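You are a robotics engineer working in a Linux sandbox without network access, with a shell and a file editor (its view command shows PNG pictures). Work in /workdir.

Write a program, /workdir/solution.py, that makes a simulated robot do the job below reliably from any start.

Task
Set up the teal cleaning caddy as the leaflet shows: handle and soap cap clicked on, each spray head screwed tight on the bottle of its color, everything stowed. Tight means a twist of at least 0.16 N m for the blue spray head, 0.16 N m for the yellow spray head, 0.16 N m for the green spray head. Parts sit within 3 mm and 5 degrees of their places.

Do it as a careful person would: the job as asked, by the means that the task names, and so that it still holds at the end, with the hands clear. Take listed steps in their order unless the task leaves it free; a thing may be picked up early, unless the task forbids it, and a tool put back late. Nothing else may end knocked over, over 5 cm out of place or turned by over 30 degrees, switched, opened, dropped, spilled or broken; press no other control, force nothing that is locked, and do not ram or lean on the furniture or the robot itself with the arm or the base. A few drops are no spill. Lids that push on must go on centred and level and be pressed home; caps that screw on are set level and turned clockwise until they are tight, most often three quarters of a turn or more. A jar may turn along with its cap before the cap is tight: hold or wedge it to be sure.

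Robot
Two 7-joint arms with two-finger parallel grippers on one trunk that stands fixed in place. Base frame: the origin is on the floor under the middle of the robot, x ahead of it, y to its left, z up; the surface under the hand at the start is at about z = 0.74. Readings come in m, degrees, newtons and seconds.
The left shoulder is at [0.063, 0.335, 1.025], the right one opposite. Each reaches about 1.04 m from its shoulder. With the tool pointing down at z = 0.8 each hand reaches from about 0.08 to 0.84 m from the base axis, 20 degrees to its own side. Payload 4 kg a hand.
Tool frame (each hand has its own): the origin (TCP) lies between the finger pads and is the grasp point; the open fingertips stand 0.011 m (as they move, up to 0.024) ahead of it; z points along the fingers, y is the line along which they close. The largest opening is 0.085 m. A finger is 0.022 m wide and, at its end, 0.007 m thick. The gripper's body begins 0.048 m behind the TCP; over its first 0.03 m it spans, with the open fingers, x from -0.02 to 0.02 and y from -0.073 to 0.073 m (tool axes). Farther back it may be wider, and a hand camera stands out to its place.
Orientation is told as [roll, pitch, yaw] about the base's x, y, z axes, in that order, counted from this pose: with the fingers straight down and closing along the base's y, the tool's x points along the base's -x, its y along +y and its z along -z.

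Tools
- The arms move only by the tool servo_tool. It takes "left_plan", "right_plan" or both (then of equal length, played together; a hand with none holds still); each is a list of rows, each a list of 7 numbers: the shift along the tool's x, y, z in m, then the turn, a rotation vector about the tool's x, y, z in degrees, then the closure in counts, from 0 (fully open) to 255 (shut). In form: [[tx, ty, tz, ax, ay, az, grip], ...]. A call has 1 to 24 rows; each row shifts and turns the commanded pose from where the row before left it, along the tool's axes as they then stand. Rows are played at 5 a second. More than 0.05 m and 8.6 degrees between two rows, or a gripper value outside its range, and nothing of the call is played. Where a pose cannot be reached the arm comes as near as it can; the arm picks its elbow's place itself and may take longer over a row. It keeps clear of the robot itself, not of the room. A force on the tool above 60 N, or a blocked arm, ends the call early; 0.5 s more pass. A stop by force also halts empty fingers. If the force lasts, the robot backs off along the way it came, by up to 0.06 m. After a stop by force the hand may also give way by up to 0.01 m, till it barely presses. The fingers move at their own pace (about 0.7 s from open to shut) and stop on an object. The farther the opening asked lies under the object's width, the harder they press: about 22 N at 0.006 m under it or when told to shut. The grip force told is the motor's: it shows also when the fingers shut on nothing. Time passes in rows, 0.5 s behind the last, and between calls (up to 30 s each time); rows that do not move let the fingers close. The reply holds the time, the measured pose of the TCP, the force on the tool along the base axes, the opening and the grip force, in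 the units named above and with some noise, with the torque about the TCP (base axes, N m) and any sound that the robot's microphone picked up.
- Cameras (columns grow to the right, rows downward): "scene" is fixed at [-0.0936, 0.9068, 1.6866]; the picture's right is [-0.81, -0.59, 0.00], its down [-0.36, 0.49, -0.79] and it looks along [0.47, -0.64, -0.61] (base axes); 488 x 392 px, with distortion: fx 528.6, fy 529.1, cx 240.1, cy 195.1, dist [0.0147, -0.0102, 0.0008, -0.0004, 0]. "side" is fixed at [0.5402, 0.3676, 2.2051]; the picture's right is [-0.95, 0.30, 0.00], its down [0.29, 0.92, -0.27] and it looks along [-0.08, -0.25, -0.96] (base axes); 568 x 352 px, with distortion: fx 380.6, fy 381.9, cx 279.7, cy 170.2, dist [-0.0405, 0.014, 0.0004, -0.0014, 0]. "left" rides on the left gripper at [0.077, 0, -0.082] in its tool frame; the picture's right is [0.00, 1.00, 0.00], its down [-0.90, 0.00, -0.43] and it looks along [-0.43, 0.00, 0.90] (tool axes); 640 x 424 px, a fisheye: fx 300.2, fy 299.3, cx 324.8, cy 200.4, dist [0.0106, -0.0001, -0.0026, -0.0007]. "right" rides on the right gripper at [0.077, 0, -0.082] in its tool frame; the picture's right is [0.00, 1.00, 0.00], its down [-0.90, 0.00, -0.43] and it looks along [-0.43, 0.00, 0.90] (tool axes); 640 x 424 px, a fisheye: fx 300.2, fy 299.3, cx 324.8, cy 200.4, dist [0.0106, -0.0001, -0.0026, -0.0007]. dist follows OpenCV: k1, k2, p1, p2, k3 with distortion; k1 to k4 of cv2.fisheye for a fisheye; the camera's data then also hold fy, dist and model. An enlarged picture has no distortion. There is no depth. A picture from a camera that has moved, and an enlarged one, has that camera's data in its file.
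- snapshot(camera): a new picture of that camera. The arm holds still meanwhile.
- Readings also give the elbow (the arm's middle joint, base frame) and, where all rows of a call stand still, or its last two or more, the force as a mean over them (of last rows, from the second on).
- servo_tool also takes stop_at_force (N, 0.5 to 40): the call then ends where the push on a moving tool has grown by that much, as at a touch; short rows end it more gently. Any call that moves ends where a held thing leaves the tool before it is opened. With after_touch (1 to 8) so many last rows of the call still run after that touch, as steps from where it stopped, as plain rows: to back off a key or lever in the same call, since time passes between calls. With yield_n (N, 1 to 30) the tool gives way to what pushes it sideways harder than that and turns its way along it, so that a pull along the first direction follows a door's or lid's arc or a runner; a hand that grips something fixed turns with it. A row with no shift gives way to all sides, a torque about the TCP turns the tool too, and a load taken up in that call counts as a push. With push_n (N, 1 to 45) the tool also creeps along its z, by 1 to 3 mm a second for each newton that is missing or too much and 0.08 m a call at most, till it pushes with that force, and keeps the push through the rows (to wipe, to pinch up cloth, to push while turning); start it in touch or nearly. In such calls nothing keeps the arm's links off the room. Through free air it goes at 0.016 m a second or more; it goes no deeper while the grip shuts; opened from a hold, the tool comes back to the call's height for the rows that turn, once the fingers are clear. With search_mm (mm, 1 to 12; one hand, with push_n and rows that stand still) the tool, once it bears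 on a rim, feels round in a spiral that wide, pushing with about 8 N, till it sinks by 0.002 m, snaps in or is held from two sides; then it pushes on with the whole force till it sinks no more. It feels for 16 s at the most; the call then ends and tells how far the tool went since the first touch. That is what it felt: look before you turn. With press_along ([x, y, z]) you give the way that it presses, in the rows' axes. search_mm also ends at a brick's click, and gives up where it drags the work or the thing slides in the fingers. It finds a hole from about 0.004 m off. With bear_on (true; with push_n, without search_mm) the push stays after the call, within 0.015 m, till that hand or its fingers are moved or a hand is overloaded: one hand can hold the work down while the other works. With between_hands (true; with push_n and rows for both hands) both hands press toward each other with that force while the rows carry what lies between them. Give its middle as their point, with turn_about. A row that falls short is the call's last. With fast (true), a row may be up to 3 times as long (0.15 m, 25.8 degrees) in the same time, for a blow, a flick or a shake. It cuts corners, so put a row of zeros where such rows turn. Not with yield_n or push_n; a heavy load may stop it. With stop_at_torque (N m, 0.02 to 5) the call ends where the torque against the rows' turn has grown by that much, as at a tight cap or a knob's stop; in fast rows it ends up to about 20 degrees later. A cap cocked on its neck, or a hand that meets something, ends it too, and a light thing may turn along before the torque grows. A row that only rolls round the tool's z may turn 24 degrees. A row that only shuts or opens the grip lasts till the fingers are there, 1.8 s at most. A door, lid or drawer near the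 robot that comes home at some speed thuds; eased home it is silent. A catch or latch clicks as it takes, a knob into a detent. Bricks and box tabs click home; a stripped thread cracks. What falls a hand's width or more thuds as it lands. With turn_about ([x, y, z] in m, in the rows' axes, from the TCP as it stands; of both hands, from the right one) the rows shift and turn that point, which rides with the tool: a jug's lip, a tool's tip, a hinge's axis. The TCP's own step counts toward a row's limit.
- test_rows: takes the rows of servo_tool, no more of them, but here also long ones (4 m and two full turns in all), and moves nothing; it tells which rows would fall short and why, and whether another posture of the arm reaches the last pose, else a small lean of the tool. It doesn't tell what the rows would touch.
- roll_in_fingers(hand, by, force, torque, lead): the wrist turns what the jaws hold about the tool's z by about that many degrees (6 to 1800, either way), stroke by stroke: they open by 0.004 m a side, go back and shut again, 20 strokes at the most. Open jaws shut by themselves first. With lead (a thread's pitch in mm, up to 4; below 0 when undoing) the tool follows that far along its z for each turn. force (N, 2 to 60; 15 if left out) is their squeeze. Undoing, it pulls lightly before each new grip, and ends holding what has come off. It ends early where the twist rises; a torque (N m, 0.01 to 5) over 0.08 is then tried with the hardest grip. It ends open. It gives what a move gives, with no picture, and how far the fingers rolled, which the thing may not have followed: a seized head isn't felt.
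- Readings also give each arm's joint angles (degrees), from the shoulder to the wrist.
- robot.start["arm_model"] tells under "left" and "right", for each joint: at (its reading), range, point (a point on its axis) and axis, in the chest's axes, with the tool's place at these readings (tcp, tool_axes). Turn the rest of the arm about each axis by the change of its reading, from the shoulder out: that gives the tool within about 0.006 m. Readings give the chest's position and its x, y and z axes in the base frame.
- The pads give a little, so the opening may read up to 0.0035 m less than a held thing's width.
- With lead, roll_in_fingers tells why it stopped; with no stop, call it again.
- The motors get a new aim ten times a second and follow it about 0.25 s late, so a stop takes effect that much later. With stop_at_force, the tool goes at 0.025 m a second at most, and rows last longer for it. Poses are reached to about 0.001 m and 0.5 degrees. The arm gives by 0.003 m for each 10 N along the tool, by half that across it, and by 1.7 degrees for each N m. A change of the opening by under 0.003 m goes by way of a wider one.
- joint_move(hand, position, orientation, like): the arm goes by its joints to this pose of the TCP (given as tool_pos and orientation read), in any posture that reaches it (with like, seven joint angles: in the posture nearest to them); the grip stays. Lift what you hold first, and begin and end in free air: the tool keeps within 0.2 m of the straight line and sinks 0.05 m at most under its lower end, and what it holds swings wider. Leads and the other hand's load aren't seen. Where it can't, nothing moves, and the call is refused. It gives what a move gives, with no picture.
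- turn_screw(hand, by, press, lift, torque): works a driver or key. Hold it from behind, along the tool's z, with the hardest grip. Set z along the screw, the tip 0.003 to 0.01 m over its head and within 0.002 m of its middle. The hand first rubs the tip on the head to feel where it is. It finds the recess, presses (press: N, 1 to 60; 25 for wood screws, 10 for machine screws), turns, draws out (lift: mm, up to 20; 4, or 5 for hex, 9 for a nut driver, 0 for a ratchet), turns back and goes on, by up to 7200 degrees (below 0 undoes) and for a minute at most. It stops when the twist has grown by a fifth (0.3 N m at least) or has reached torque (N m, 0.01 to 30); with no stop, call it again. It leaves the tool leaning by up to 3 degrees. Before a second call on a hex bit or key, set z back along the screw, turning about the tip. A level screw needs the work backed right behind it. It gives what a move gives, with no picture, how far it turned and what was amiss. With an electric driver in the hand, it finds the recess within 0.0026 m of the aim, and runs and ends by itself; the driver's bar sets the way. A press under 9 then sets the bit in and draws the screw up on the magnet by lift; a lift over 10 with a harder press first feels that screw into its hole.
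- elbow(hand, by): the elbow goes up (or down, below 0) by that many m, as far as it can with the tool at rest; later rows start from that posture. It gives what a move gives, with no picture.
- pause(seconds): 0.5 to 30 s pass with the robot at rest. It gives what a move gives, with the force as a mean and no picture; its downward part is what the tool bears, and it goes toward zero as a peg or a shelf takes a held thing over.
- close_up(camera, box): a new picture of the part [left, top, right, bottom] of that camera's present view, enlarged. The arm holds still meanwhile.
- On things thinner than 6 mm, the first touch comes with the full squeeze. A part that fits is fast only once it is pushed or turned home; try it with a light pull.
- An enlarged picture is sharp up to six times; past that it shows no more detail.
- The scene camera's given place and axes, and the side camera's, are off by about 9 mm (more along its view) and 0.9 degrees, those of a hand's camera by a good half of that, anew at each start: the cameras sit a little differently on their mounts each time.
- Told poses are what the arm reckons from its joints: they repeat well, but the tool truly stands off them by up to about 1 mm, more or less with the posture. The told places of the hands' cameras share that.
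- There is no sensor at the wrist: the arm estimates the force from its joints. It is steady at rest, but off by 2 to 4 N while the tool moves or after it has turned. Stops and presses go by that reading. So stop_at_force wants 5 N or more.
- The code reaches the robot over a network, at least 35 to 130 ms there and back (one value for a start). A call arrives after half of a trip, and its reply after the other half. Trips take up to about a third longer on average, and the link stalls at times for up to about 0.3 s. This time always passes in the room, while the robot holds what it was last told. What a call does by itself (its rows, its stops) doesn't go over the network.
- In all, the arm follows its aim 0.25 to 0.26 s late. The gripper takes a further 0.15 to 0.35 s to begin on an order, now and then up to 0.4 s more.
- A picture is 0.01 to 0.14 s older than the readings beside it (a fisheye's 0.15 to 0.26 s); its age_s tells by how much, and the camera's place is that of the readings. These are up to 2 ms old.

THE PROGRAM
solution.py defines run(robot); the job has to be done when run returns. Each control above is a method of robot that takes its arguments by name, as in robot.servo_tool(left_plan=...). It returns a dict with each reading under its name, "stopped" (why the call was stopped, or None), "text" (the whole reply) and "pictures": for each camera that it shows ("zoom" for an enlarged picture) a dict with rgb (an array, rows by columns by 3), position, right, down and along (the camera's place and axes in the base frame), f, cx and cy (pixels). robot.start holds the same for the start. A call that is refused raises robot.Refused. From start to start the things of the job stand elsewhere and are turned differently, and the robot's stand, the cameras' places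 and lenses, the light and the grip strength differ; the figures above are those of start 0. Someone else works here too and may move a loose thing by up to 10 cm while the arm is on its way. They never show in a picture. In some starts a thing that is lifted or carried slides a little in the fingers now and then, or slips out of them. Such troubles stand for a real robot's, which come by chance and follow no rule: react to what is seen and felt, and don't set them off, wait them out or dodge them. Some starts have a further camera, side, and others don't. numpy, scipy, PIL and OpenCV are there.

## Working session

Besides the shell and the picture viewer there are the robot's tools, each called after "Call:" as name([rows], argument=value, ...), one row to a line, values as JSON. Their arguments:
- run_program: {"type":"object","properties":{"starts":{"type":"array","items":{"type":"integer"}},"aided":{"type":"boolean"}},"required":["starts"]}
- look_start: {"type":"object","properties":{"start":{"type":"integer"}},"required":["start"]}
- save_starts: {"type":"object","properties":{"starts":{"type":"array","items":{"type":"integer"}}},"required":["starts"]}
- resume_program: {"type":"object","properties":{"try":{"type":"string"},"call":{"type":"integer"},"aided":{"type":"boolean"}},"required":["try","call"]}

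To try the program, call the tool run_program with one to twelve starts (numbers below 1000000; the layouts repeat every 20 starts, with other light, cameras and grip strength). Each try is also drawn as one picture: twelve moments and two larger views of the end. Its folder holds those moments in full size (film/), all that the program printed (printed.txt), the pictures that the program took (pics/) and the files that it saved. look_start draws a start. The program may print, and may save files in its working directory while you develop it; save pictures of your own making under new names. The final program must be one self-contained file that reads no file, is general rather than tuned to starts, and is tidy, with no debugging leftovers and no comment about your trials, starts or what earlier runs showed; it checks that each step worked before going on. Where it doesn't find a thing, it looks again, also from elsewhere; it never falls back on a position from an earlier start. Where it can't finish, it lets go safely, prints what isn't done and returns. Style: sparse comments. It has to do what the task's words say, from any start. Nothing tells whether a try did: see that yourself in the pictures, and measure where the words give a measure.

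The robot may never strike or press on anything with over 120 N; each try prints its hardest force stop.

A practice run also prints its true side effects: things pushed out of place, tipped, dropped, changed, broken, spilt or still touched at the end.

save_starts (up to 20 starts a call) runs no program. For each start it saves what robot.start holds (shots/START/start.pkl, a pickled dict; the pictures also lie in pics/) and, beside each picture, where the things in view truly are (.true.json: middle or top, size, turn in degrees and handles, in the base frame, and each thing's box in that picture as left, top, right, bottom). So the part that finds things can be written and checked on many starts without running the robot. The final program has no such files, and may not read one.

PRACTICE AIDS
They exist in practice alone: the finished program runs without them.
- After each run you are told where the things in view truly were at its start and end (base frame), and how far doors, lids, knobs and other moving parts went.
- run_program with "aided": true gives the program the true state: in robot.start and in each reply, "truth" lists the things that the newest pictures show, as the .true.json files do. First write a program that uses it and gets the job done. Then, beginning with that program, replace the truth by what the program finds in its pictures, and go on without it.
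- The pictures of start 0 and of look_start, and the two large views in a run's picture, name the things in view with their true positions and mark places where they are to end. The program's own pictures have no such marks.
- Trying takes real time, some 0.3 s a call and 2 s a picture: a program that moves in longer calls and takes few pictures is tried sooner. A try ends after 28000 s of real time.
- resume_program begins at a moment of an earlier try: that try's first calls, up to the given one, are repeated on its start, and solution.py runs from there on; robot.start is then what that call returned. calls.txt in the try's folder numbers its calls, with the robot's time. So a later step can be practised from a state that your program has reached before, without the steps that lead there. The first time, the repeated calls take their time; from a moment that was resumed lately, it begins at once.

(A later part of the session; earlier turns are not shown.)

Call:
run_program(starts=[40,42,43,46,47,48,50,53,54,55,56,58], aided=true)

```text
start 40: the program ran to its end; ended at 137 s after 82 calls; force stops 0; side effects: none; picture: runs/017_start40/film.png
truly, at the start (base frame, m): cleaning caddy middle [0.5, 0.025, 0.77], turned 6.0 degrees; blue spray bottle middle [0.57, 0.207, 0.808], turned 3.0 degrees; yellow spray bottle middle [0.652, 0.196, 0.808], turned 115.0 degrees; green spray bottle middle [0.405, 0.234, 0.808], turned 29.0 degrees; dryer sheet box middle [0.587, -0.112, 0.79], turned 0.0 degrees; eraser pad middle [0.609, -0.339, 0.787], turned 116.0 degrees; soap bottle middle [0.439, -0.203, 0.791], turned -124.0 degrees; trash bag roll middle [0.454, -0.12, 0.787], turned -40.0 degrees; scrub brush middle [0.522, -0.204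, 0.789], turned -97.0 degrees; caddy handle middle [0.577, -0.444, 0.826], turned -2.0 degrees; blue spray head middle [0.599, 0.365, 0.84], turned -94.0 degrees; yellow spray head middle [0.683, 0.359, 0.84], turned -94.0 degrees; green spray head middle [0.768, 0.354, 0.84], turned -94.0 degrees; soap cap middle [0.599, -0.25, 0.75], turned 100.0 degrees; leaflet middle [0.771, -0.091, 0.873], turned -92.0 degrees
truly, at the end (base frame, m): cleaning caddy middle [0.5, 0.025, 0.77], turned 6.0 degrees; blue spray bottle middle [0.57, 0.207, 0.808], turned 3.0 degrees; yellow spray bottle middle [0.652, 0.196, 0.808], turned 115.0 degrees; green spray bottle middle [0.405, 0.234, 0.808], turned 29.0 degrees; dryer sheet box middle [0.587, -0.112, 0.79], turned 0.0 degrees; eraser pad middle [0.609, -0.339, 0.787], turned 116.0 degrees; soap bottle middle [0.439, -0.203, 0.791], turned -124.0 degrees; trash bag roll middle [0.454, -0.12, 0.787], turned -40.0 degrees; scrub brush middle [0.522, -0.204, 0.789], turned -97.0 degrees; caddy handle middle [0.577, -0.444, 0.826], turned -2.0 degrees; blue spray head middle [0.599, 0.365, 0.84], turned -94.0 degrees; yellow spray head middle [0.683, 0.359, 0.84], turned -94.0 degrees; green spray head middle [0.768, 0.354, 0.84], turned -94.0 degrees; soap cap middle [0.599, -0.25, 0.75], turned 100.0 degrees; leaflet middle [0.771, -0.091, 0.873], turned -92.0 degrees; drying stand middle [0.683, 0.346, 0.8], turned -94.0 degrees
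931 -0.3699  1.422 ]
r [ 0.499 -0.33   1.05 ] [  0.55  78.02 139.97] q [-16.8, 20.1, -24.2, 83.1, 8.6, 78.5, 132.4] elbow [ 0.1938 -0.377   1.421 ]
r [ 0.5   -0.33   1.049] [  0.55  78.36 160.33] q [-19.5, 21.1, -28.4, 82.5, 10.1, 79.2, 151.2] elbow [ 0.198 -0.385  1.419]
r [ 0.499 -0.33   1.05 ] [ 0.55 77.93 -0.11] q [1.1, 18.1, 1.6, 83.9, -0.3, 77.9, 0.6] elbow [ 0.1907 -0.333   1.4251]
r [ 0.5  -0.33  1.05] [  0.55  78.38 -99.93] q [13.7, 18.7, 19.7, 83.9, -6.3, 78.7, -93.7] elbow [ 0.1951 -0.3031  1.4229]
r [ 0.501 -0.331  1.05 ] [   0.55   78.32 -119.65] q [16.1, 18.9, 23.4, 84.0, -7.7, 78.8, -112.2] elbow [ 0.195  -0.2968  1.422 ]
r [ 0.5  -0.33  1.05] [   0.55   78.19 -140.2 ] q [19.2, 19.1, 27.3, 84.3, -8.6, 78.8, -131.5] elbow [ 0.1949 -0.2901  1.4211]
r [ 0.5  -0.33  1.05] [   0.55   78.15 -159.94] q [21.7, 19.4, 31.2, 84.5, -10.2, 79.0, -150.0] elbow [ 0.1949 -0.2829  1.421 ]
r [ 0.5   -0.331  1.05 ] [  0.55  78.09 -99.74] q [13.6, 18.5, 19.7, 84.2, -6.4, 78.4, -93.5] elbow [ 0.193  -0.3042  1.4229]
r [0.7  0.   1.05] [ 0.66 62.97 -0.11] q [23.6, 41.5, -8.8, 50.8, 7.4, 63.3, -3.5] elbow [ 0.3168 -0.224   1.3409]
r [ 0.7  -0.    1.05] [ 0.66 62.12 60.27] q [18.6, 42.3, -20.7, 51.4, 17.2, 63.2, 52.0] elbow [ 0.328 -0.246  1.338]
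r [ 0.7  -0.    1.05] [  0.66  62.14 100.16] q [15.8, 43.3, -28.2, 51.3, 23.6, 64.2, 88.7] elbow [ 0.337 -0.258  1.333]
r [0.7  0.   1.05] [  0.66  62.62 119.35] q [15.3, 44.1, -31.4, 50.6, 27.3, 65.5, 107.0] elbow [ 0.3422 -0.2601  1.3291]
r [0.699 0.    1.05 ] [  0.66  62.64 139.61] q [13.8, 44.7, -35.1, 50.7, 30.2, 66.0, 125.6] elbow [ 0.347 -0.266  1.326]
r [7.00e-01 1.00e-03 1.05e+00] [  0.66  62.51 159.57] q [12.7, 45.5, -38.6, 50.5, 33.2, 66.7, 144.3] elbow [ 0.3512 -0.2712  1.3231]
r [0.7  0.   1.05] [6.600e-01 6.242e+01 2.000e-02] q [24.0, 41.1, -7.6, 51.5, 6.2, 62.5, -2.9] elbow [ 0.3142 -0.2231  1.342 ]
r [0.7  0.   1.05] [   0.66   63.15 -100.29] q [32.5, 41.0, 12.8, 51.4, -10.7, 63.6, -94.9] elbow [ 0.2971 -0.1859  1.3408]
r [0.7  0.   1.05] [   0.66   63.08 -119.58] q [34.0, 41.1, 16.6, 51.6, -14.0, 63.9, -112.7] elbow [ 0.2939 -0.1791  1.341 ]
r [ 0.7  -0.    1.05] [   0.67   63.22 -140.01] q [35.7, 41.5, 20.8, 51.6, -17.2, 64.3, -131.5] elbow [ 0.291 -0.171  1.338]
r [0.7  0.   1.05] [   0.66   62.82 -160.32] q [37.5, 41.6, 24.9, 52.1, -20.3, 64.4, -150.0] elbow [ 0.287  -0.1631  1.337 ]
r [0.7  0.   1.05] [  0.66  62.36 -99.85] q [32.5, 40.7, 12.8, 52.1, -10.8, 62.9, -94.4] elbow [ 0.2961 -0.1871  1.343 ]

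start 42: the program ran to its end; ended at 42 s after 28 calls; force stops 0; side effects: none; picture: runs/017_start42/film.png
truly, at the start (base frame, m): cleaning caddy middle [0.511, -0.035, 0.77], turned -90.0 degrees; blue spray bottle middle [0.33, 0.271, 0.808], turned 7.0 degrees; yellow spray bottle middle [0.767, 0.262, 0.808], turned 96.0 degrees; green spray bottle middle [0.464, 0.182, 0.808], turned -6.0 degrees; dryer sheet box middle [0.552, -0.235, 0.79], turned -82.0 degrees; eraser pad middle [0.389, -0.074, 0.787], turned -171.0 degrees; soap bottle middle [0.352, 0.077, 0.791], turned -145.0 degrees; trash bag roll middle [0.648, -0.482, 0.787], turned -64.0 degrees; scrub brush middle [0.642, -0.159, 0.789], turned 141.0 degrees; caddy handle middle [0.648, -0.384, 0.826], turned 18.0 degrees; blue spray head middle [0.415, 0.299, 0.84], turned -90.0 degrees; yellow spray head middle [0.5, 0.299, 0.84], turned -90.0 degrees; green spray head middle [0.585, 0.3, 0.84], turned -90.0 degrees; soap cap middle [0.347, -0.164, 0.75], turned 115.0 degrees; drying stand middle [0.5, 0.286, 0.8], turned -90.0 degrees; slotted holder middle [0.647, -0.383, 0.758], turned -72.0 degrees
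truly, at the end (base frame, m): cleaning caddy middle [0.511, -0.035, 0.77], turned -90.0 degrees; blue spray bottle middle [0.33, 0.271, 0.808], turned 7.0 degrees; yellow spray bottle middle [0.767, 0.262, 0.808], turned 96.0 degrees; green spray bottle middle [0.464, 0.182, 0.808], turned -6.0 degrees; dryer sheet box middle [0.552, -0.235, 0.79], turned -82.0 degrees; eraser pad middle [0.389, -0.074, 0.787], turned -171.0 degrees; soap bottle middle [0.352, 0.077, 0.791], turned -145.0 degrees; trash bag roll middle [0.648, -0.482, 0.787], turned -64.0 degrees; scrub brush middle [0.642, -0.159, 0.789], turned 141.0 degrees; caddy handle middle [0.648, -0.384, 0.826], turned 18.0 degrees; blue spray head middle [0.415, 0.299, 0.84], turned -90.0 degrees; yellow spray head middle [0.5, 0.299, 0.84], turned -90.0 degrees; green spray head middle [0.585, 0.3, 0.84], turned -90.0 degrees; soap cap middle [0.347, -0.164, 0.75], turned 115.0 degrees; drying stand middle [0.5, 0.286, 0.8], turned -90.0 degrees
l [0.38 0.38 1.13] [   0.53   89.19 -129.53] q [-49.4, 3.6, -43.1, 88.6, 2.7, 89.2, 127.2] elbow [0.069  0.3508 1.445 ]
l [0.62 0.2  1.13] [   0.65   84.99 -130.51] q [-7.7, 34.1, -45.8, 53.7, 26.8, 88.5, 115.3] elbow [0.2891 0.3679 1.3761]
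l [0.6  0.3  1.12] [  0.68 100.19 -20.01] q [-5.1, 35.0, -20.0, 46.0, 11.5, 100.8, 13.8] elbow [0.2981 0.3571 1.3712]
l [0.3  0.4  1.15] [  0.5   93.36 -19.81] q [-30.2, -8.6, -11.0, 95.1, -1.6, 93.4, 23.0] elbow [0.002  0.3019 1.441 ]
r [ 0.379 -0.38   1.13 ] [  0.53  88.76 130.34] q [-32.2, 1.8, -23.6, 89.4, 0.5, 88.7, 129.8] elbow [ 0.066  -0.3409  1.4449]
r [ 0.62 -0.2   1.13] [  0.65  84.42 130.04] q [-1.9, 31.0, -31.3, 54.5, 18.0, 86.1, 119.8] elbow [ 0.274  -0.3439  1.3871]
r [ 0.6  -0.3   1.12] [  0.68 100.63  19.94] q [0.6, 34.1, -5.8, 46.0, 3.3, 100.6, 18.3] elbow [ 0.2953 -0.3332  1.3738]
r [ 0.3   -0.401  1.151] [ 0.5  93.46 20.53] q [-13.5, -8.9, 2.8, 95.4, 0.2, 93.3, 20.1] elbow [-0.004  -0.3201  1.441 ]

start 43: the program ran to its end; ended at 35 s after 22 calls; force stops 0; side effects: none; picture: runs/017_start43/film.png
truly, at the start (base frame, m): cleaning caddy middle [0.535, 0.052, 0.77], turned -156.0 degrees; blue spray bottle middle [0.856, 0.3, 0.808], turned -46.0 degrees; yellow spray bottle middle [0.582, 0.255, 0.808], turned -124.0 degrees; green spray bottle middle [0.479, 0.252, 0.808], turned -7.0 degrees; dryer sheet box middle [0.482, -0.189, 0.79], turned 86.0 degrees; eraser pad middle [0.422, -0.275, 0.787], turned 79.0 degrees; soap bottle middle [0.56, -0.132, 0.791], turned 169.0 degrees; trash bag roll middle [0.4, -0.219, 0.787], turned 63.0 degrees; scrub brush middle [0.639, -0.121, 0.789], turned -178.0 degrees; caddy handle middle [0.512, -0.367, 0.826], turned -4.0 degrees; blue spray head middle [0.474, 0.397, 0.84], turned -95.0 degrees; yellow spray head middle [0.559, 0.389, 0.84], turned -95.0 degrees; green spray head middle [0.643, 0.381, 0.84], turned -95.0 degrees; soap cap middle [0.543, -0.518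, 0.75], turned 146.0 degrees; drying stand middle [0.558, 0.376, 0.8], turned -95.0 degrees; slotted holder middle [0.512, -0.366, 0.758], turned -94.0 degrees
truly, at the end (base frame, m): cleaning caddy middle [0.535, 0.052, 0.77], turned -156.0 degrees; blue spray bottle middle [0.856, 0.3, 0.808], turned -46.0 degrees; yellow spray bottle middle [0.582, 0.255, 0.808], turned -124.0 degrees; green spray bottle middle [0.479, 0.252, 0.808], turned -7.0 degrees; dryer sheet box middle [0.482, -0.189, 0.79], turned 86.0 degrees; eraser pad middle [0.422, -0.275, 0.787], turned 79.0 degrees; soap bottle middle [0.56, -0.132, 0.791], turned 169.0 degrees; trash bag roll middle [0.4, -0.219, 0.787], turned 63.0 degrees; scrub brush middle [0.639, -0.121, 0.789], turned -178.0 degrees; caddy handle middle [0.512, -0.367, 0.826], turned -4.0 degrees; blue spray head middle [0.474, 0.397, 0.84], turned -95.0 degrees; yellow spray head middle [0.559, 0.389, 0.84], turned -95.0 degrees; green spray head middle [0.643, 0.381, 0.84], turned -95.0 degrees; soap cap middle [0.543, -0.518, 0.75], turned 146.0 degrees; slotted holder middle [0.512, -0.366, 0.758], turned -94.0 degrees
l [0.38 0.38 1.13] [   0.53   88.73 -130.09] q [-13.2, 1.3, -4.1, 89.8, 0.0, 88.7, 130.2] elbow [0.067  0.3371 1.4449]
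l [0.62 0.2  1.13] [   0.65   84.83 -129.95] q [6.2, 29.0, -13.7, 54.6, 7.6, 85.1, 125.7] elbow [0.2619 0.3141 1.3939]
l [0.6  0.3  1.12] [  0.68  99.61 -20.  ] q [7.2, 33.2, 9.8, 47.4, -5.4, 99.8, 23.3] elbow [0.29   0.3059 1.376 ]
l [0.3  0.4  1.15] [  0.5   93.29 -20.22] q [1.7, -9.6, 14.6, 95.8, 2.3, 93.4, 16.6] elbow [-0.0089  0.338   1.44  ]
r [ 0.381 -0.38   1.13 ] [  0.53  89.19 130.1 ] q [-20.4, 1.9, -11.9, 89.2, 0.5, 89.2, 129.8] elbow [ 0.07   -0.3401  1.4451]
r [ 0.62 -0.2   1.13] [  0.65  84.76 130.21] q [2.8, 29.6, -20.9, 54.5, 11.8, 85.5, 123.5] elbow [ 0.2661 -0.3262  1.3921]
r [ 0.6  -0.3   1.12] [ 0.68 99.68 19.8 ] q [4.5, 33.2, 3.4, 47.1, -1.9, 99.8, 20.9] elbow [ 0.2902 -0.317   1.377 ]
r [ 0.3  -0.4   1.15] [ 0.5  93.5  19.39] q [-4.6, -9.1, 9.2, 95.5, 1.7, 93.6, 17.2] elbow [-0.005  -0.3299  1.44  ]

start 46: the program ran to its end; ended at 36 s after 23 calls; force stops 0; side effects: none; picture: runs/017_start46/film.png
truly, at the start (base frame, m): cleaning caddy middle [0.561, 0.016, 0.77], turned -92.0 degrees; blue spray bottle middle [0.48, 0.409, 0.808], turned 51.0 degrees; yellow spray bottle middle [0.652, 0.234, 0.808], turned -31.0 degrees; green spray bottle middle [0.435, 0.227, 0.808], turned 149.0 degrees; dryer sheet box middle [0.413, -0.294, 0.79], turned 2.0 degrees; eraser pad middle [0.622, -0.206, 0.787], turned -2.0 degrees; soap bottle middle [0.406, -0.152, 0.791], turned 59.0 degrees; trash bag roll middle [0.397, -0.029, 0.787], turned -82.0 degrees; scrub brush middle [0.427, -0.229, 0.789], turned 16.0 degrees; caddy handle middle [0.532, -0.411, 0.826], turned 17.0 degrees; blue spray head middle [0.59, 0.378, 0.84], turned -92.0 degrees; yellow spray head middle [0.675, 0.375, 0.84], turned -92.0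 degrees; green spray head middle [0.76, 0.373, 0.84], turned -92.0 degrees; soap cap middle [0.49, -0.229, 0.75], turned 1.0 degrees; drying stand middle [0.674, 0.362, 0.8], turned -92.0 degrees
truly, at the end (base frame, m): cleaning caddy middle [0.561, 0.016, 0.77], turned -92.0 degrees; blue spray bottle middle [0.48, 0.409, 0.808], turned 51.0 degrees; yellow spray bottle middle [0.652, 0.234, 0.808], turned -31.0 degrees; green spray bottle middle [0.435, 0.227, 0.808], turned 149.0 degrees; dryer sheet box middle [0.413, -0.294, 0.79], turned 2.0 degrees; eraser pad middle [0.622, -0.206, 0.787], turned -2.0 degrees; soap bottle middle [0.406, -0.152, 0.791], turned 59.0 degrees; trash bag roll middle [0.397, -0.029, 0.787], turned -82.0 degrees; scrub brush middle [0.427, -0.229, 0.789], turned 16.0 degrees; caddy handle middle [0.532, -0.411, 0.826], turned 17.0 degrees; blue spray head middle [0.59, 0.378, 0.84], turned -92.0 degrees; yellow spray head middle [0.675, 0.375, 0.84], turned -92.0 degrees; green spray head middle [0.76, 0.373, 0.84], turned -92.0 degrees; soap cap middle [0.49, -0.229, 0.75], turned 1.0 degrees
l [0.38 0.38 1.13] [   0.53   89.08 -129.93] q [-40.7, 2.6, -33.2, 88.8, 1.5, 89.1, 128.6] elbow [0.0678 0.3451 1.4448]
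l [0.62 0.2  1.13] [   0.65   84.64 -129.9 ] q [-5.0, 32.4, -38.7, 54.4, 22.4, 87.0, 117.1] elbow [0.28   0.356  1.3819]
l [0.6  0.3  1.12] [  0.67  99.37 -19.88] q [-3.0, 33.9, -14.5, 47.0, 8.2, 99.7, 15.4] elbow [0.2929 0.3478 1.3749]
l [0.3  0.4  1.15] [  0.5   93.37 -19.89] q [-22.2, -8.6, -4.6, 95.2, -0.5, 93.4, 21.4] elbow [-1.2000e-03  3.1090e-01  1.4408e+00]
r [ 0.38 -0.38  1.13] [  0.53  89.02 129.87] q [7.5, 0.9, 16.9, 90.2, -0.1, 89.0, 130.5] elbow [ 0.0688 -0.335   1.4449]
r [ 0.62  -0.2    1.129] [  0.65  84.63 130.03] q [17.7, 28.1, 9.3, 55.4, -5.0, 84.8, 133.2] elbow [ 0.251 -0.275  1.395]
r [ 0.6  -0.3   1.12] [ 0.68 99.75 19.87] q [17.5, 34.9, 34.7, 47.9, -19.2, 101.6, 31.1] elbow [ 0.2941 -0.263   1.368 ]
r [ 0.3   -0.399  1.151] [ 0.5  93.34 19.49] q [29.3, -12.6, 34.0, 96.3, 7.4, 94.0, 8.4] elbow [-0.0139 -0.379   1.4361]

start 47: the program ran to its end; ended at 120 s after 72 calls; force stops 0; side effects: none; picture: runs/017_start47/film.png
truly, at the start (base frame, m): cleaning caddy middle [0.638, 0.104, 0.77], turned -84.0 degrees; blue spray bottle middle [0.48, -0.035, 0.808], turned 33.0 degrees; yellow spray bottle middle [0.466, 0.184, 0.808], turned 132.0 degrees; green spray bottle middle [0.485, 0.296, 0.808], turned -77.0 degrees; dryer sheet box middle [0.603, -0.164, 0.79], turned 19.0 degrees; eraser pad middle [0.72, -0.117, 0.787], turned 92.0 degrees; soap bottle middle [0.459, 0.11, 0.791], turned -88.0 degrees; trash bag roll middle [0.661, -0.098, 0.787], turned 88.0 degrees; scrub brush middle [0.498, -0.347, 0.789], turned -154.0 degrees; caddy handle middle [0.67, -0.315, 0.826], turned -27.0 degrees; blue spray head middle [0.603, 0.471, 0.84], turned -118.0 degrees; yellow spray head middle [0.678, 0.431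, 0.84], turned -118.0 degrees; green spray head middle [0.753, 0.391, 0.84], turned -118.0 degrees; soap cap middle [0.503, -0.208, 0.75], turned -133.0 degrees; drying stand middle [0.672, 0.419, 0.8], turned -118.0 degrees
truly, at the end (base frame, m): cleaning caddy middle [0.638, 0.104, 0.77], turned -84.0 degrees; blue spray bottle middle [0.48, -0.035, 0.808], turned 33.0 degrees; yellow spray bottle middle [0.466, 0.184, 0.808], turned 132.0 degrees; green spray bottle middle [0.485, 0.296, 0.808], turned -77.0 degrees; dryer sheet box middle [0.603, -0.164, 0.79], turned 19.0 degrees; eraser pad middle [0.72, -0.117, 0.787], turned 92.0 degrees; soap bottle middle [0.459, 0.11, 0.791], turned -88.0 degrees; trash bag roll middle [0.661, -0.098, 0.787], turned 88.0 degrees; scrub brush middle [0.498, -0.347, 0.789], turned -154.0 degrees; caddy handle middle [0.67, -0.315, 0.826], turned -27.0 degrees; blue spray head middle [0.603, 0.471, 0.84], turned -118.0 degrees; yellow spray head middle [0.678, 0.431, 0.84], turned -118.0 degrees; green spray head middle [0.753, 0.391, 0.84], turned -118.0 degrees; soap cap middle [0.503, -0.208, 0.75], turned -133.0 degrees; leaflet middle [0.878, 0.04, 0.873], turned -88.0 degrees; slotted holder middle [0.671, -0.313, 0.758], turned -117.0 degrees
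.193  -0.309   1.4239]
r [ 0.5  -0.33  1.05] [  0.55  78.13 139.96] q [7.9, 18.2, 11.5, 83.9, -3.7, 78.2, 143.6] elbow [ 0.192  -0.317   1.4239]
r [ 0.501 -0.33   1.051] [  0.55  78.3  159.7 ] q [5.0, 18.3, 7.3, 83.5, -2.4, 78.3, 162.1] elbow [ 0.1929 -0.3241  1.4242]
r [ 0.5  -0.33  1.05] [ 0.55 78.35  0.  ] q [27.6, 20.8, 40.4, 84.4, -13.5, 79.9, 13.4] elbow [ 0.199  -0.2652  1.4171]
r [ 0.501 -0.33   1.05 ] [   0.55   78.48 -100.13] q [41.0, 27.0, 64.6, 84.8, -24.1, 83.7, -76.1] elbow [ 0.2139 -0.2082  1.3969]
r [ 0.5  -0.33  1.05] [   0.55   78.2  -120.03] q [43.2, 28.7, 69.6, 85.0, -26.8, 84.8, -93.5] elbow [ 0.2179 -0.1952  1.391 ]
r [ 0.5  -0.33  1.05] [   0.55   78.02 -140.15] q [45.1, 30.9, 74.8, 85.3, -29.6, 86.2, -110.6] elbow [ 0.2231 -0.1801  1.383 ]
r [ 0.5  -0.33  1.05] [   0.55   77.96 -159.73] q [46.4, 33.9, 80.6, 85.4, -33.7, 88.7, -126.7] elbow [ 0.2329 -0.1639  1.371 ]
r [ 0.5  -0.33  1.05] [  0.55  77.89 -99.86] q [41.1, 26.4, 64.3, 85.3, -23.8, 83.0, -76.1] elbow [ 0.211  -0.2101  1.3991]
r [ 0.699 -0.     1.05 ] [ 0.66 62.38 -0.11] q [39.4, 41.9, 29.3, 52.7, -24.1, 64.7, 12.0] elbow [ 0.2831 -0.155   1.336 ]
r [ 0.7  -0.    1.05] [ 0.66 62.84 60.17] q [33.8, 41.1, 16.0, 51.6, -13.2, 63.7, 66.8] elbow [ 0.2939 -0.18    1.341 ]
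r [ 7.00e-01 -1.00e-03  1.05e+00] [ 0.66 61.71 99.97] q [31.3, 40.4, 9.6, 52.7, -7.8, 61.9, 104.1] elbow [ 0.2971 -0.1931  1.345 ]
r [0.7  0.   1.05] [  0.66  62.65 120.01] q [29.2, 40.8, 4.9, 51.6, -4.2, 62.7, 122.2] elbow [ 0.303 -0.2    1.343]
r [0.7  0.   1.05] [  0.66  62.43 139.94] q [27.4, 40.7, 0.4, 51.7, -0.3, 62.4, 140.2] elbow [ 0.3059 -0.2088  1.3439]
r [ 0.7  -0.    1.05] [  0.66  62.5  159.82] q [25.5, 40.9, -4.0, 51.6, 3.5, 62.6, 158.4] elbow [ 0.3109 -0.2161  1.3429]
r [ 0.7  -0.    1.05] [ 0.66 62.86  0.35] q [38.5, 42.0, 27.9, 52.1, -23.2, 65.0, 11.8] elbow [ 0.2862 -0.1581  1.336 ]
r [0.7  0.   1.05] [  0.66  62.9  -99.95] q [45.8, 45.2, 47.8, 52.5, -39.7, 69.2, -81.3] elbow [ 0.276  -0.1189  1.3182]
r [0.7  0.   1.05] [   0.66   62.44 -119.89] q [47.0, 45.6, 50.7, 53.1, -41.9, 69.5, -100.0] elbow [ 0.273  -0.113   1.3149]
r [ 0.7  -0.    1.05] [   0.66   62.94 -140.31] q [47.6, 46.5, 53.5, 52.6, -44.2, 70.8, -119.6] elbow [ 0.274  -0.1069  1.31  ]
r [0.7  0.   1.05] [   0.66   61.77 -160.36] q [48.9, 46.8, 56.1, 53.7, -46.3, 70.6, -138.3] elbow [ 0.27   -0.1011  1.3089]
r [ 0.7  -0.    1.05] [  0.67  63.76 -99.93] q [45.0, 45.2, 46.2, 51.6, -38.2, 69.6, -82.1] elbow [ 0.2789 -0.122   1.3181]

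start 48: the program ran to its end; ended at 45 s after 30 calls; force stops 0; side effects: none; picture: runs/017_start48/film.png
truly, at the start (base frame, m): cleaning caddy middle [0.672, 0.04, 0.77], turned -90.0 degrees; blue spray bottle middle [0.506, 0.191, 0.808], turned -42.0 degrees; yellow spray bottle middle [0.527, 0.006, 0.808], turned 161.0 degrees; green spray bottle middle [0.534, 0.415, 0.808], turned 56.0 degrees; dryer sheet box middle [0.728, -0.211, 0.79], turned 68.0 degrees; eraser pad middle [0.858, -0.299, 0.787], turned 58.0 degrees; soap bottle middle [0.557, -0.135, 0.791], turned 107.0 degrees; trash bag roll middle [0.76, -0.329, 0.787], turned 130.0 degrees; scrub brush middle [0.528, -0.267, 0.789], turned -89.0 degrees; caddy handle middle [0.616, -0.398, 0.826], turned 0.0 degrees; blue spray head middle [0.664, 0.308, 0.84], turned -89.0 degrees; yellow spray head middle [0.749, 0.31, 0.84], turned -89.0 degrees; green spray head middle [0.834, 0.311, 0.84], turned -89.0 degrees; soap cap middle [0.766, -0.477, 0.75], turned -135.0 degrees; drying stand middle [0.749, 0.296, 0.8], turned -89.0 degrees
truly, at the end (base frame, m): cleaning caddy middle [0.672, 0.04, 0.77], turned -90.0 degrees; blue spray bottle middle [0.506, 0.191, 0.808], turned -42.0 degrees; yellow spray bottle middle [0.527, 0.006, 0.808], turned 161.0 degrees; green spray bottle middle [0.534, 0.415, 0.808], turned 56.0 degrees; dryer sheet box middle [0.728, -0.211, 0.79], turned 68.0 degrees; eraser pad middle [0.858, -0.299, 0.787], turned 58.0 degrees; soap bottle middle [0.557, -0.135, 0.791], turned 107.0 degrees; trash bag roll middle [0.76, -0.329, 0.787], turned 130.0 degrees; scrub brush middle [0.528, -0.267, 0.789], turned -89.0 degrees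; caddy handle middle [0.616, -0.398, 0.826], turned 0.0 degrees; blue spray head middle [0.664, 0.308, 0.84], turned -89.0 degrees; yellow spray head middle [0.749, 0.31, 0.84], turned -89.0 degrees; green spray head middle [0.834, 0.311, 0.84], turned -89.0 degrees; soap cap middle [0.766, -0.477, 0.75], turned -135.0 degrees
l [0.38 0.38 1.13] [   0.53   88.79 -129.92] q [-41.8, 2.6, -34.3, 89.0, 1.6, 88.8, 128.7] elbow [0.067  0.345  1.4449]
l [0.621 0.199 1.13 ] [   0.65   84.91 -129.87] q [-5.2, 32.7, -39.5, 53.9, 22.9, 87.3, 116.9] elbow [0.2829 0.3571 1.381 ]
l [0.601 0.3   1.12 ] [  0.68  99.98 -19.54] q [-3.0, 34.4, -14.8, 46.2, 8.6, 100.3, 15.0] elbow [0.2952 0.3481 1.3729]
l [0.3  0.4  1.15] [  0.5   93.46 -19.45] q [-22.9, -8.6, -5.3, 95.2, -0.5, 93.4, 21.1] elbow [-9.0000e-04  3.0990e-01  1.4409e+00]
r [ 0.38 -0.38  1.13] [  0.53  88.58 129.61] q [-22.5, 1.6, -13.7, 89.6, 0.4, 88.6, 129.4] elbow [ 0.067  -0.3389  1.445 ]
r [ 0.62  -0.199  1.13 ] [  0.65  85.14 130.09] q [1.9, 30.2, -22.8, 54.0, 12.6, 86.0, 122.9] elbow [ 0.2691 -0.3292  1.3901]
r [ 0.6   -0.301  1.12 ] [ 0.67 99.2  19.98] q [3.8, 32.9, 1.7, 47.7, -0.9, 99.2, 20.7] elbow [ 0.2889 -0.3202  1.3779]
r [ 0.3  -0.4   1.15] [ 0.5  93.06 20.16] q [-6.2, -9.4, 8.1, 95.9, 1.4, 93.1, 18.2] elbow [-0.0081 -0.3281  1.44  ]

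start 50: the program ran to its end; ended at 41 s after 28 calls; force stops 0; side effects: none; picture: runs/017_start50/film.png
truly, at the start (base frame, m): cleaning caddy middle [0.622, 0.007, 0.77], turned 88.0 degrees; blue spray bottle middle [0.591, 0.293, 0.808], turned 61.0 degrees; yellow spray bottle middle [0.425, 0.244, 0.808], turned 173.0 degrees; green spray bottle middle [0.533, 0.193, 0.808], turned -91.0 degrees; dryer sheet box middle [0.605, -0.417, 0.79], turned 179.0 degrees; eraser pad middle [0.579, -0.193, 0.787], turned 60.0 degrees; soap bottle middle [0.471, 0.097, 0.791], turned 67.0 degrees; trash bag roll middle [0.47, 0.015, 0.787], turned -122.0 degrees; scrub brush middle [0.653, -0.211, 0.789], turned 177.0 degrees; caddy handle middle [0.616, -0.324, 0.826], turned -10.0 degrees; blue spray head middle [0.582, 0.407, 0.84], turned -83.0 degrees; yellow spray head middle [0.666, 0.418, 0.84], turned -83.0 degrees; green spray head middle [0.75, 0.428, 0.84], turned -83.0 degrees; soap cap middle [0.484, -0.185, 0.75], turned -110.0 degrees; drying stand middle [0.668, 0.404, 0.8], turned -83.0 degrees; slotted holder middle [0.617, -0.322, 0.758], turned -100.0 degrees
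truly, at the end (base frame, m): cleaning caddy middle [0.622, 0.007, 0.77], turned 88.0 degrees; blue spray bottle middle [0.591, 0.293, 0.808], turned 61.0 degrees; yellow spray bottle middle [0.425, 0.244, 0.808], turned 173.0 degrees; green spray bottle middle [0.533, 0.193, 0.808], turned -91.0 degrees; dryer sheet box middle [0.605, -0.417, 0.79], turned 179.0 degrees; eraser pad middle [0.579, -0.193, 0.787], turned 60.0 degrees; soap bottle middle [0.471, 0.097, 0.791], turned 67.0 degrees; trash bag roll middle [0.47, 0.015, 0.787], turned -122.0 degrees; scrub brush middle [0.653, -0.211, 0.789], turned 177.0 degrees; caddy handle middle [0.616, -0.324, 0.826], turned -10.0 degrees; blue spray head middle [0.582, 0.407, 0.84], turned -83.0 degrees; yellow spray head middle [0.666, 0.418, 0.84], turned -83.0 degrees; green spray head middle [0.75, 0.428, 0.84], turned -83.0 degrees; soap cap middle [0.484, -0.185, 0.75], turned -110.0 degrees
l [0.38 0.38 1.13] [   0.53   88.86 -129.95] q [-49.0, 3.1, -42.1, 88.7, 2.1, 88.9, 128.1] elbow [0.0671 0.349  1.445 ]
l [0.62  0.199 1.13 ] [   0.65   85.17 -129.69] q [-6.9, 34.0, -44.8, 53.7, 26.7, 88.5, 114.8] elbow [0.289  0.3648 1.3759]
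l [0.6   0.299 1.12 ] [  0.68 100.07 -19.92] q [-4.9, 34.9, -19.8, 46.1, 11.4, 100.7, 13.8] elbow [0.2981 0.356  1.3709]
l [0.3  0.4  1.15] [  0.5   93.37 -19.9 ] q [-28.1, -8.7, -9.0, 95.1, -1.5, 93.4, 22.5] elbow [9.0000e-04 3.0510e-01 1.4411e+00]
r [ 0.38 -0.38  1.13] [  0.53  88.81 129.63] q [-30.8, 1.9, -22.7, 89.3, 0.8, 88.8, 129.0] elbow [ 0.0671 -0.3411  1.4452]
r [ 0.62  -0.199  1.13 ] [  0.65  84.67 129.36] q [-1.1, 30.8, -30.0, 54.4, 17.5, 86.1, 119.6] elbow [ 0.2727 -0.3401  1.388 ]
r [ 0.6  -0.3   1.12] [ 0.68 99.58 19.91] q [1.0, 33.4, -4.8, 47.0, 2.8, 99.6, 18.5] elbow [ 0.2909 -0.331   1.3758]
r [ 0.3  -0.4   1.15] [ 0.5  93.2  20.04] q [-12.5, -9.1, 3.3, 95.6, 0.4, 93.1, 19.5] elbow [-0.0058 -0.3208  1.4399]

start 53: the program ran to its end; ended at 41 s after 27 calls; force stops 0; side effects: none; picture: runs/017_start53/film.png
truly, at the start (base frame, m): cleaning caddy middle [0.633, 0.042, 0.77], turned -12.0 degrees; blue spray bottle middle [0.566, 0.515, 0.808], turned 146.0 degrees; yellow spray bottle middle [0.667, 0.24, 0.808], turned -124.0 degrees; green spray bottle middle [0.533, 0.261, 0.808], turned -108.0 degrees; dryer sheet box middle [0.668, -0.126, 0.79], turned 104.0 degrees; eraser pad middle [0.747, -0.244, 0.787], turned 99.0 degrees; soap bottle middle [0.59, -0.188, 0.791], turned 1.0 degrees; trash bag roll middle [0.548, -0.12, 0.787], turned -70.0 degrees; scrub brush middle [0.62, -0.325, 0.789], turned 168.0 degrees; caddy handle middle [0.628, -0.416, 0.826], turned 6.0 degrees; blue spray head middle [0.576, 0.378, 0.84], turned -90.0 degrees; yellow spray head middle [0.661, 0.378, 0.84], turned -90.0 degrees; green spray head middle [0.746, 0.378, 0.84], turned -90.0 degrees; soap cap middle [0.53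, -0.272, 0.75], turned -147.0 degrees; slotted holder middle [0.627, -0.414, 0.758], turned -84.0 degrees
truly, at the end (base frame, m): cleaning caddy middle [0.633, 0.042, 0.77], turned -12.0 degrees; blue spray bottle middle [0.566, 0.515, 0.808], turned 146.0 degrees; yellow spray bottle middle [0.667, 0.24, 0.808], turned -124.0 degrees; green spray bottle middle [0.533, 0.261, 0.808], turned -108.0 degrees; dryer sheet box middle [0.668, -0.126, 0.79], turned 104.0 degrees; eraser pad middle [0.747, -0.244, 0.787], turned 99.0 degrees; soap bottle middle [0.59, -0.188, 0.791], turned 1.0 degrees; trash bag roll middle [0.548, -0.12, 0.787], turned -70.0 degrees; scrub brush middle [0.62, -0.325, 0.789], turned 168.0 degrees; caddy handle middle [0.628, -0.416, 0.826], turned 6.0 degrees; blue spray head middle [0.576, 0.378, 0.84], turned -90.0 degrees; yellow spray head middle [0.661, 0.378, 0.84], turned -90.0 degrees; green spray head middle [0.746, 0.378, 0.84], turned -90.0 degrees; soap cap middle [0.53, -0.272, 0.75], turned -147.0 degrees
l [0.38 0.38 1.13] [   0.53   88.96 -130.08] q [-21.2, 1.7, -12.5, 89.3, 0.4, 89.0, 129.8] elbow [0.068 0.339 1.445]
l [0.62  0.2   1.129] [   0.65   84.7  -130.27] q [2.3, 29.7, -21.5, 54.7, 11.8, 85.4, 123.4] elbow [0.2672 0.3279 1.3909]
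l [0.6  0.3  1.12] [  0.68  99.89 -20.13] q [4.4, 33.4, 2.9, 46.7, -1.5, 100.0, 21.2] elbow [0.2919 0.318  1.3757]
l [0.3   0.4   1.149] [  0.5   93.25 -20.02] q [-5.0, -9.1, 9.2, 95.7, 1.4, 93.3, 17.9] elbow [-0.0059  0.33    1.44  ]
r [ 0.381 -0.381  1.13 ] [  0.53  89.01 130.06] q [-34.0, 2.4, -26.0, 89.0, 1.0, 88.9, 129.1] elbow [ 0.0691 -0.343   1.4451]
r [ 0.62 -0.2   1.13] [  0.66  85.35 129.78] q [-2.5, 31.7, -33.1, 53.7, 19.1, 87.2, 119.0] elbow [ 0.2779 -0.346   1.3848]
r [ 0.6  -0.3   1.12] [ 0.68 99.83 19.67] q [-0.2, 33.7, -7.5, 46.7, 4.1, 99.9, 17.4] elbow [ 0.2928 -0.3361  1.375 ]
r [ 0.299 -0.4    1.15 ] [ 0.5  93.54 20.16] q [-15.0, -8.7, 1.4, 95.4, 0.1, 93.5, 20.2] elbow [-0.0031 -0.319   1.4412]

start 54: the program ran to its end; ended at 44 s after 29 calls; force stops 0; side effects: none; picture: runs/017_start54/film.png
truly, at the start (base frame, m): cleaning caddy middle [0.54, 0.037, 0.77], turned -89.0 degrees; blue spray bottle middle [0.423, 0.288, 0.808], turned 48.0 degrees; yellow spray bottle middle [0.684, 0.066, 0.808], turned -76.0 degrees; green spray bottle middle [0.391, 0.169, 0.808], turned -143.0 degrees; dryer sheet box middle [0.497, -0.498, 0.79], turned 71.0 degrees; eraser pad middle [0.409, -0.181, 0.787], turned -115.0 degrees; soap bottle middle [0.434, -0.377, 0.791], turned 99.0 degrees; trash bag roll middle [0.572, -0.204, 0.787], turned 24.0 degrees; scrub brush middle [0.684, -0.052, 0.789], turned -38.0 degrees; caddy handle middle [0.556, -0.317, 0.826], turned 4.0 degrees; blue spray head middle [0.546, 0.351, 0.84], turned -80.0 degrees; yellow spray head middle [0.63, 0.366, 0.84], turned -80.0 degrees; green spray head middle [0.713, 0.381, 0.84], turned -80.0 degrees; soap cap middle [0.827, -0.284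, 0.75], turned -153.0 degrees; slotted holder middle [0.556, -0.316, 0.758], turned -86.0 degrees; drying stand middle [0.632, 0.353, 0.8], turned -80.0 degrees
truly, at the end (base frame, m): cleaning caddy middle [0.54, 0.037, 0.77], turned -89.0 degrees; blue spray bottle middle [0.423, 0.288, 0.808], turned 48.0 degrees; yellow spray bottle middle [0.684, 0.066, 0.808], turned -76.0 degrees; green spray bottle middle [0.391, 0.169, 0.808], turned -143.0 degrees; dryer sheet box middle [0.497, -0.498, 0.79], turned 71.0 degrees; eraser pad middle [0.409, -0.181, 0.787], turned -115.0 degrees; soap bottle middle [0.434, -0.377, 0.791], turned 99.0 degrees; trash bag roll middle [0.572, -0.204, 0.787], turned 24.0 degrees; scrub brush middle [0.684, -0.052, 0.789], turned -38.0 degrees; caddy handle middle [0.556, -0.317, 0.826], turned 4.0 degrees; blue spray head middle [0.546, 0.351, 0.84], turned -80.0 degrees; yellow spray head middle [0.63, 0.366, 0.84], turned -80.0 degrees; green spray head middle [0.713, 0.381, 0.84], turned -80.0 degrees; soap cap middle [0.827, -0.284, 0.75], turned -153.0 degrees
l [0.38 0.38 1.13] [   0.53   88.76 -129.97] q [-16.5, 1.4, -7.7, 89.7, 0.2, 88.8, 129.9] elbow [0.068  0.3379 1.4449]
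l [0.62 0.2  1.13] [   0.65   84.43 -130.1 ] q [4.3, 29.1, -17.0, 55.0, 9.2, 84.8, 124.7] elbow [0.263  0.3199 1.394 ]
l [0.6  0.3  1.12] [  0.68 100.66 -20.21] q [5.7, 33.7, 6.8, 46.1, -4.0, 100.8, 22.5] elbow [0.294  0.3119 1.374 ]
l [0.3  0.4  1.15] [  0.5   93.52 -19.83] q [-1.2, -9.3, 12.2, 95.6, 2.0, 93.5, 16.9] elbow [-0.007   0.3341  1.4398]
r [ 0.38 -0.38  1.13] [  0.53  88.77 129.99] q [-59.3, 3.9, -53.4, 88.7, 3.2, 88.8, 127.0] elbow [ 0.0652 -0.3541  1.445 ]
r [ 0.62  -0.2    1.129] [  0.65  84.7  129.66] q [-9.6, 35.8, -52.7, 53.8, 32.2, 89.7, 112.0] elbow [ 0.2979 -0.3782  1.3691]
r [ 0.601 -0.3    1.119] [ 0.68 99.77 20.01] q [-7.5, 35.7, -26.8, 46.1, 15.9, 101.0, 11.5] elbow [ 0.301  -0.368   1.3679]
r [ 0.3  -0.4   1.15] [ 0.5  93.18 20.16] q [-38.9, -8.9, -17.5, 95.0, -2.9, 93.3, 25.0] elbow [ 0.0039 -0.292   1.4402]

start 55: the program ran to its end; ended at 39 s after 26 calls; force stops 0; side effects: none; picture: runs/017_start55/film.png
truly, at the start (base frame, m): cleaning caddy middle [0.536, 0.031, 0.77], turned -84.0 degrees; blue spray bottle middle [0.36, 0.117, 0.808], turned 178.0 degrees; yellow spray bottle middle [0.382, 0.222, 0.808], turned -109.0 degrees; green spray bottle middle [0.324, 0.365, 0.808], turned 39.0 degrees; dryer sheet box middle [0.554, -0.21, 0.79], turned -6.0 degrees; eraser pad middle [0.414, -0.195, 0.787], turned -14.0 degrees; soap bottle middle [0.34, -0.22, 0.791], turned 114.0 degrees; trash bag roll middle [0.572, -0.152, 0.787], turned 70.0 degrees; scrub brush middle [0.562, -0.328, 0.789], turned 71.0 degrees; caddy handle middle [0.525, -0.422, 0.826], turned 9.0 degrees; blue spray head middle [0.454, 0.372, 0.84], turned -80.0 degrees; yellow spray head middle [0.538, 0.386, 0.84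], turned -80.0 degrees; green spray head middle [0.622, 0.4, 0.84], turned -80.0 degrees; soap cap middle [0.481, -0.287, 0.75], turned 159.0 degrees; drying stand middle [0.54, 0.373, 0.8], turned -80.0 degrees; slotted holder middle [0.525, -0.421, 0.758], turned -81.0 degrees
truly, at the end (base frame, m): cleaning caddy middle [0.536, 0.031, 0.77], turned -84.0 degrees; blue spray bottle middle [0.36, 0.117, 0.808], turned 178.0 degrees; yellow spray bottle middle [0.382, 0.222, 0.808], turned -109.0 degrees; green spray bottle middle [0.324, 0.365, 0.808], turned 39.0 degrees; dryer sheet box middle [0.554, -0.21, 0.79], turned -6.0 degrees; eraser pad middle [0.414, -0.195, 0.787], turned -14.0 degrees; soap bottle middle [0.34, -0.22, 0.791], turned 114.0 degrees; trash bag roll middle [0.572, -0.152, 0.787], turned 70.0 degrees; scrub brush middle [0.562, -0.328, 0.789], turned 71.0 degrees; caddy handle middle [0.525, -0.422, 0.826], turned 9.0 degrees; blue spray head middle [0.454, 0.372, 0.84], turned -80.0 degrees; yellow spray head middle [0.538, 0.386, 0.84], turned -80.0 degrees; green spray head middle [0.622, 0.4, 0.84], turned -80.0 degrees; soap cap middle [0.481, -0.287, 0.75], turned 159.0 degrees; drying stand middle [0.54, 0.373, 0.8], turned -80.0 degrees
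l [0.38 0.38 1.13] [   0.53   89.06 -130.49] q [-21.8, 1.8, -12.9, 89.3, 0.1, 89.1, 130.3] elbow [0.0689 0.3389 1.4449]
l [0.62  0.201 1.13 ] [   0.65   84.15 -129.96] q [1.9, 29.5, -22.0, 55.1, 12.0, 85.0, 123.0] elbow [0.265  0.329  1.3919]
l [0.6  0.3  1.12] [  0.68  99.65 -20.24] q [4.0, 33.3, 2.4, 47.1, -1.3, 99.7, 21.1] elbow [0.2909 0.3192 1.377 ]
l [0.3  0.4  1.15] [  0.5   93.63 -20.67] q [-5.1, -8.9, 9.6, 95.5, 1.1, 93.6, 18.6] elbow [-0.004   0.3297  1.4411]
r [ 0.38 -0.38  1.13] [  0.53  89.07 129.91] q [-30.5, 2.2, -22.4, 89.1, 1.0, 89.0, 129.2] elbow [ 0.0691 -0.3421  1.4448]
r [ 0.62 -0.2   1.13] [  0.65  84.93 129.76] q [-1.1, 30.9, -29.9, 54.2, 17.3, 86.4, 120.1] elbow [ 0.273  -0.34    1.3872]
r [ 0.6  -0.3   1.12] [  0.68 100.05  19.74] q [1.1, 33.6, -4.6, 46.6, 2.5, 100.1, 18.4] elbow [ 0.2931 -0.3312  1.3749]
r [ 0.3   -0.399  1.15 ] [ 0.5  93.56 19.75] q [-12.4, -8.8, 3.4, 95.3, 0.3, 93.6, 19.1] elbow [-0.003  -0.3222  1.4409]

start 56: the program ran to its end; ended at 39 s after 26 calls; force stops 0; side effects: none; picture: runs/017_start56/film.png
truly, at the start (base frame, m): cleaning caddy middle [0.582, 0.107, 0.77], turned -155.0 degrees; blue spray bottle middle [0.849, 0.383, 0.808], turned 92.0 degrees; yellow spray bottle middle [0.612, 0.3, 0.808], turned 70.0 degrees; green spray bottle middle [0.449, 0.304, 0.808], turned -57.0 degrees; dryer sheet box middle [0.743, -0.152, 0.79], turned -79.0 degrees; eraser pad middle [0.841, -0.218, 0.787], turned 0.0 degrees; soap bottle middle [0.465, -0.111, 0.791], turned -98.0 degrees; trash bag roll middle [0.658, -0.124, 0.787], turned 166.0 degrees; scrub brush middle [0.555, -0.104, 0.789], turned -99.0 degrees; caddy handle middle [0.724, -0.35, 0.826], turned -22.0 degrees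; blue spray head middle [0.531, 0.434, 0.84], turned -91.0 degrees; yellow spray head middle [0.616, 0.432, 0.84], turned -91.0 degrees; green spray head middle [0.701, 0.43, 0.84], turned -91.0 degrees; soap cap middle [0.583, -0.167, 0.75], turned -137.0 degrees; drying stand middle [0.616, 0.419, 0.8], turned -91.0 degrees
truly, at the end (base frame, m): cleaning caddy middle [0.582, 0.107, 0.77], turned -155.0 degrees; blue spray bottle middle [0.849, 0.383, 0.808], turned 92.0 degrees; yellow spray bottle middle [0.612, 0.3, 0.808], turned 70.0 degrees; green spray bottle middle [0.449, 0.304, 0.808], turned -57.0 degrees; dryer sheet box middle [0.743, -0.152, 0.79], turned -79.0 degrees; eraser pad middle [0.841, -0.218, 0.787], turned 0.0 degrees; soap bottle middle [0.465, -0.111, 0.791], turned -98.0 degrees; trash bag roll middle [0.658, -0.124, 0.787], turned 166.0 degrees; scrub brush middle [0.555, -0.104, 0.789], turned -99.0 degrees; caddy handle middle [0.724, -0.35, 0.826], turned -22.0 degrees; blue spray head middle [0.531, 0.434, 0.84], turned -91.0 degrees; yellow spray head middle [0.616, 0.432, 0.84], turned -91.0 degrees; green spray head middle [0.701, 0.43, 0.84], turned -91.0 degrees; soap cap middle [0.583, -0.167, 0.75], turned -137.0 degrees
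l [0.38 0.38 1.13] [   0.53   88.81 -130.07] q [-73.9, 8.0, -73.3, 88.4, 7.6, 89.2, 121.8] elbow [0.065  0.3831 1.442 ]
l [0.62 0.2  1.13] [   0.65   85.25 -130.06] q [-11.9, 38.3, -61.2, 53.5, 38.2, 92.2, 109.3] elbow [0.3089 0.391  1.3579]
l [0.6  0.3  1.12] [  0.68 100.29 -20.27] q [-10.3, 37.2, -35.0, 45.4, 20.7, 102.2, 9.2] elbow [0.3061 0.382  1.3621]
l [0.3   0.4   1.149] [  0.5   93.43 -19.85] q [-47.0, -9.0, -24.2, 94.7, -3.7, 93.6, 26.7] elbow [0.0089 0.2839 1.4399]
r [ 0.38  -0.38   1.129] [  0.53  88.99 129.5 ] q [11.1, 1.0, 20.6, 90.3, -0.1, 89.0, 130.3] elbow [ 0.0701 -0.3341  1.4449]
r [ 0.621 -0.2    1.13 ] [  0.65  84.1  129.8 ] q [20.1, 27.9, 13.8, 56.0, -7.2, 84.4, 134.3] elbow [ 0.248  -0.2668  1.396 ]
r [ 0.6  -0.3   1.12] [ 0.67 99.31 19.9 ] q [19.2, 35.2, 38.8, 48.3, -21.7, 101.8, 32.5] elbow [ 0.2939 -0.2561  1.3663]
r [ 0.3  -0.4   1.15] [ 0.5  93.49 19.68] q [35.0, -13.3, 38.2, 96.2, 8.3, 94.4, 6.6] elbow [-0.0121 -0.3891  1.435 ]

start 58: the program ran to its end; ended at 31 s after 20 calls; force stops 0; side effects: none; picture: runs/017_start58/film.png
truly, at the start (base frame, m): cleaning caddy middle [0.611, -0.085, 0.77], turned -90.0 degrees; blue spray bottle middle [0.543, 0.098, 0.808], turned 69.0 degrees; yellow spray bottle middle [0.819, 0.265, 0.808], turned -91.0 degrees; green spray bottle middle [0.465, -0.238, 0.808], turned -172.0 degrees; dryer sheet box middle [0.591, -0.388, 0.79], turned 128.0 degrees; eraser pad middle [0.658, -0.274, 0.787], turned -46.0 degrees; soap bottle middle [0.445, -0.067, 0.791], turned 151.0 degrees; trash bag roll middle [0.537, -0.306, 0.787], turned 116.0 degrees; scrub brush middle [0.756, -0.376, 0.789], turned 8.0 degrees; caddy handle middle [0.602, -0.496, 0.826], turned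 1.0 degrees; blue spray head middle [0.539, 0.224, 0.84], turned -72.0 degrees; yellow spray head middle [0.62, 0.251, 0.84], turned -72.0 degrees; green spray head middle [0.7, 0.278, 0.84], turned -72.0 degrees; soap cap middle [0.599, -0.613, 0.75], turned -47.0 degrees; drying stand middle [0.624, 0.238, 0.8], turned -72.0 degrees; leaflet middle [0.842, -0.111, 0.873], turned -91.0 degrees
truly, at the end (base frame, m): cleaning caddy middle [0.611, -0.085, 0.77], turned -90.0 degrees; blue spray bottle middle [0.543, 0.098, 0.808], turned 69.0 degrees; yellow spray bottle middle [0.819, 0.265, 0.808], turned -91.0 degrees; green spray bottle middle [0.465, -0.238, 0.808], turned -172.0 degrees; dryer sheet box middle [0.591, -0.388, 0.79], turned 128.0 degrees; eraser pad middle [0.658, -0.274, 0.787], turned -46.0 degrees; soap bottle middle [0.445, -0.067, 0.791], turned 151.0 degrees; trash bag roll middle [0.537, -0.306, 0.787], turned 116.0 degrees; scrub brush middle [0.756, -0.376, 0.789], turned 8.0 degrees; caddy handle middle [0.602, -0.496, 0.826], turned 1.0 degrees; blue spray head middle [0.539, 0.224, 0.84], turned -72.0 degrees; yellow spray head middle [0.62, 0.251, 0.84], turned -72.0 degrees; green spray head middle [0.7, 0.278, 0.84], turned -72.0 degrees; soap cap middle [0.599, -0.613, 0.75], turned -47.0 degrees
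l [0.38 0.38 1.13] [   0.53   88.81 -129.97] q [-11.0, 1.3, -2.1, 89.8, 0.2, 88.9, 130.1] elbow [0.0681 0.3371 1.4451]
l [0.62 0.2  1.13] [   0.65   84.94 -130.06] q [7.2, 28.9, -11.6, 54.6, 6.5, 85.1, 126.5] elbow [0.261  0.3101 1.3939]
l [0.6  0.3  1.12] [  0.68 100.2  -20.22] q [8.7, 33.5, 13.4, 46.9, -7.4, 100.4, 24.6] elbow [0.292  0.3002 1.375 ]
l [0.3  0.4  1.15] [  0.5   93.66 -20.21] q [8.3, -9.7, 19.8, 95.6, 3.1, 93.8, 15.2] elbow [-0.0081  0.3461  1.44  ]
r [ 0.38 -0.38  1.13] [  0.53  88.89 130.24] q [94.1, -21.4, 77.2, 91.4, 20.7, 93.3, 104.6] elbow [ 0.0809 -0.4771  1.4191]
r [ 0.62 -0.2   1.13] [  0.65  85.03 130.29] q [161.9, -40.1, 108.7, 56.5, 43.8, 93.5, 107.5] elbow [ 0.3179 -0.4     1.3501]
r [ 0.6  -0.3   1.12] [ 0.67 99.49 19.91] q [162.4, -37.6, 133.9, 48.6, 26.5, 101.9, 7.1] elbow [ 0.3059 -0.3909  1.3611]
r [ 0.3  -0.4   1.15] [ 0.5  93.47 20.01] q [119.8, 12.2, 151.2, 96.1, -5.8, 94.6, 35.3] elbow [ 0.0291 -0.242   1.4349]
```

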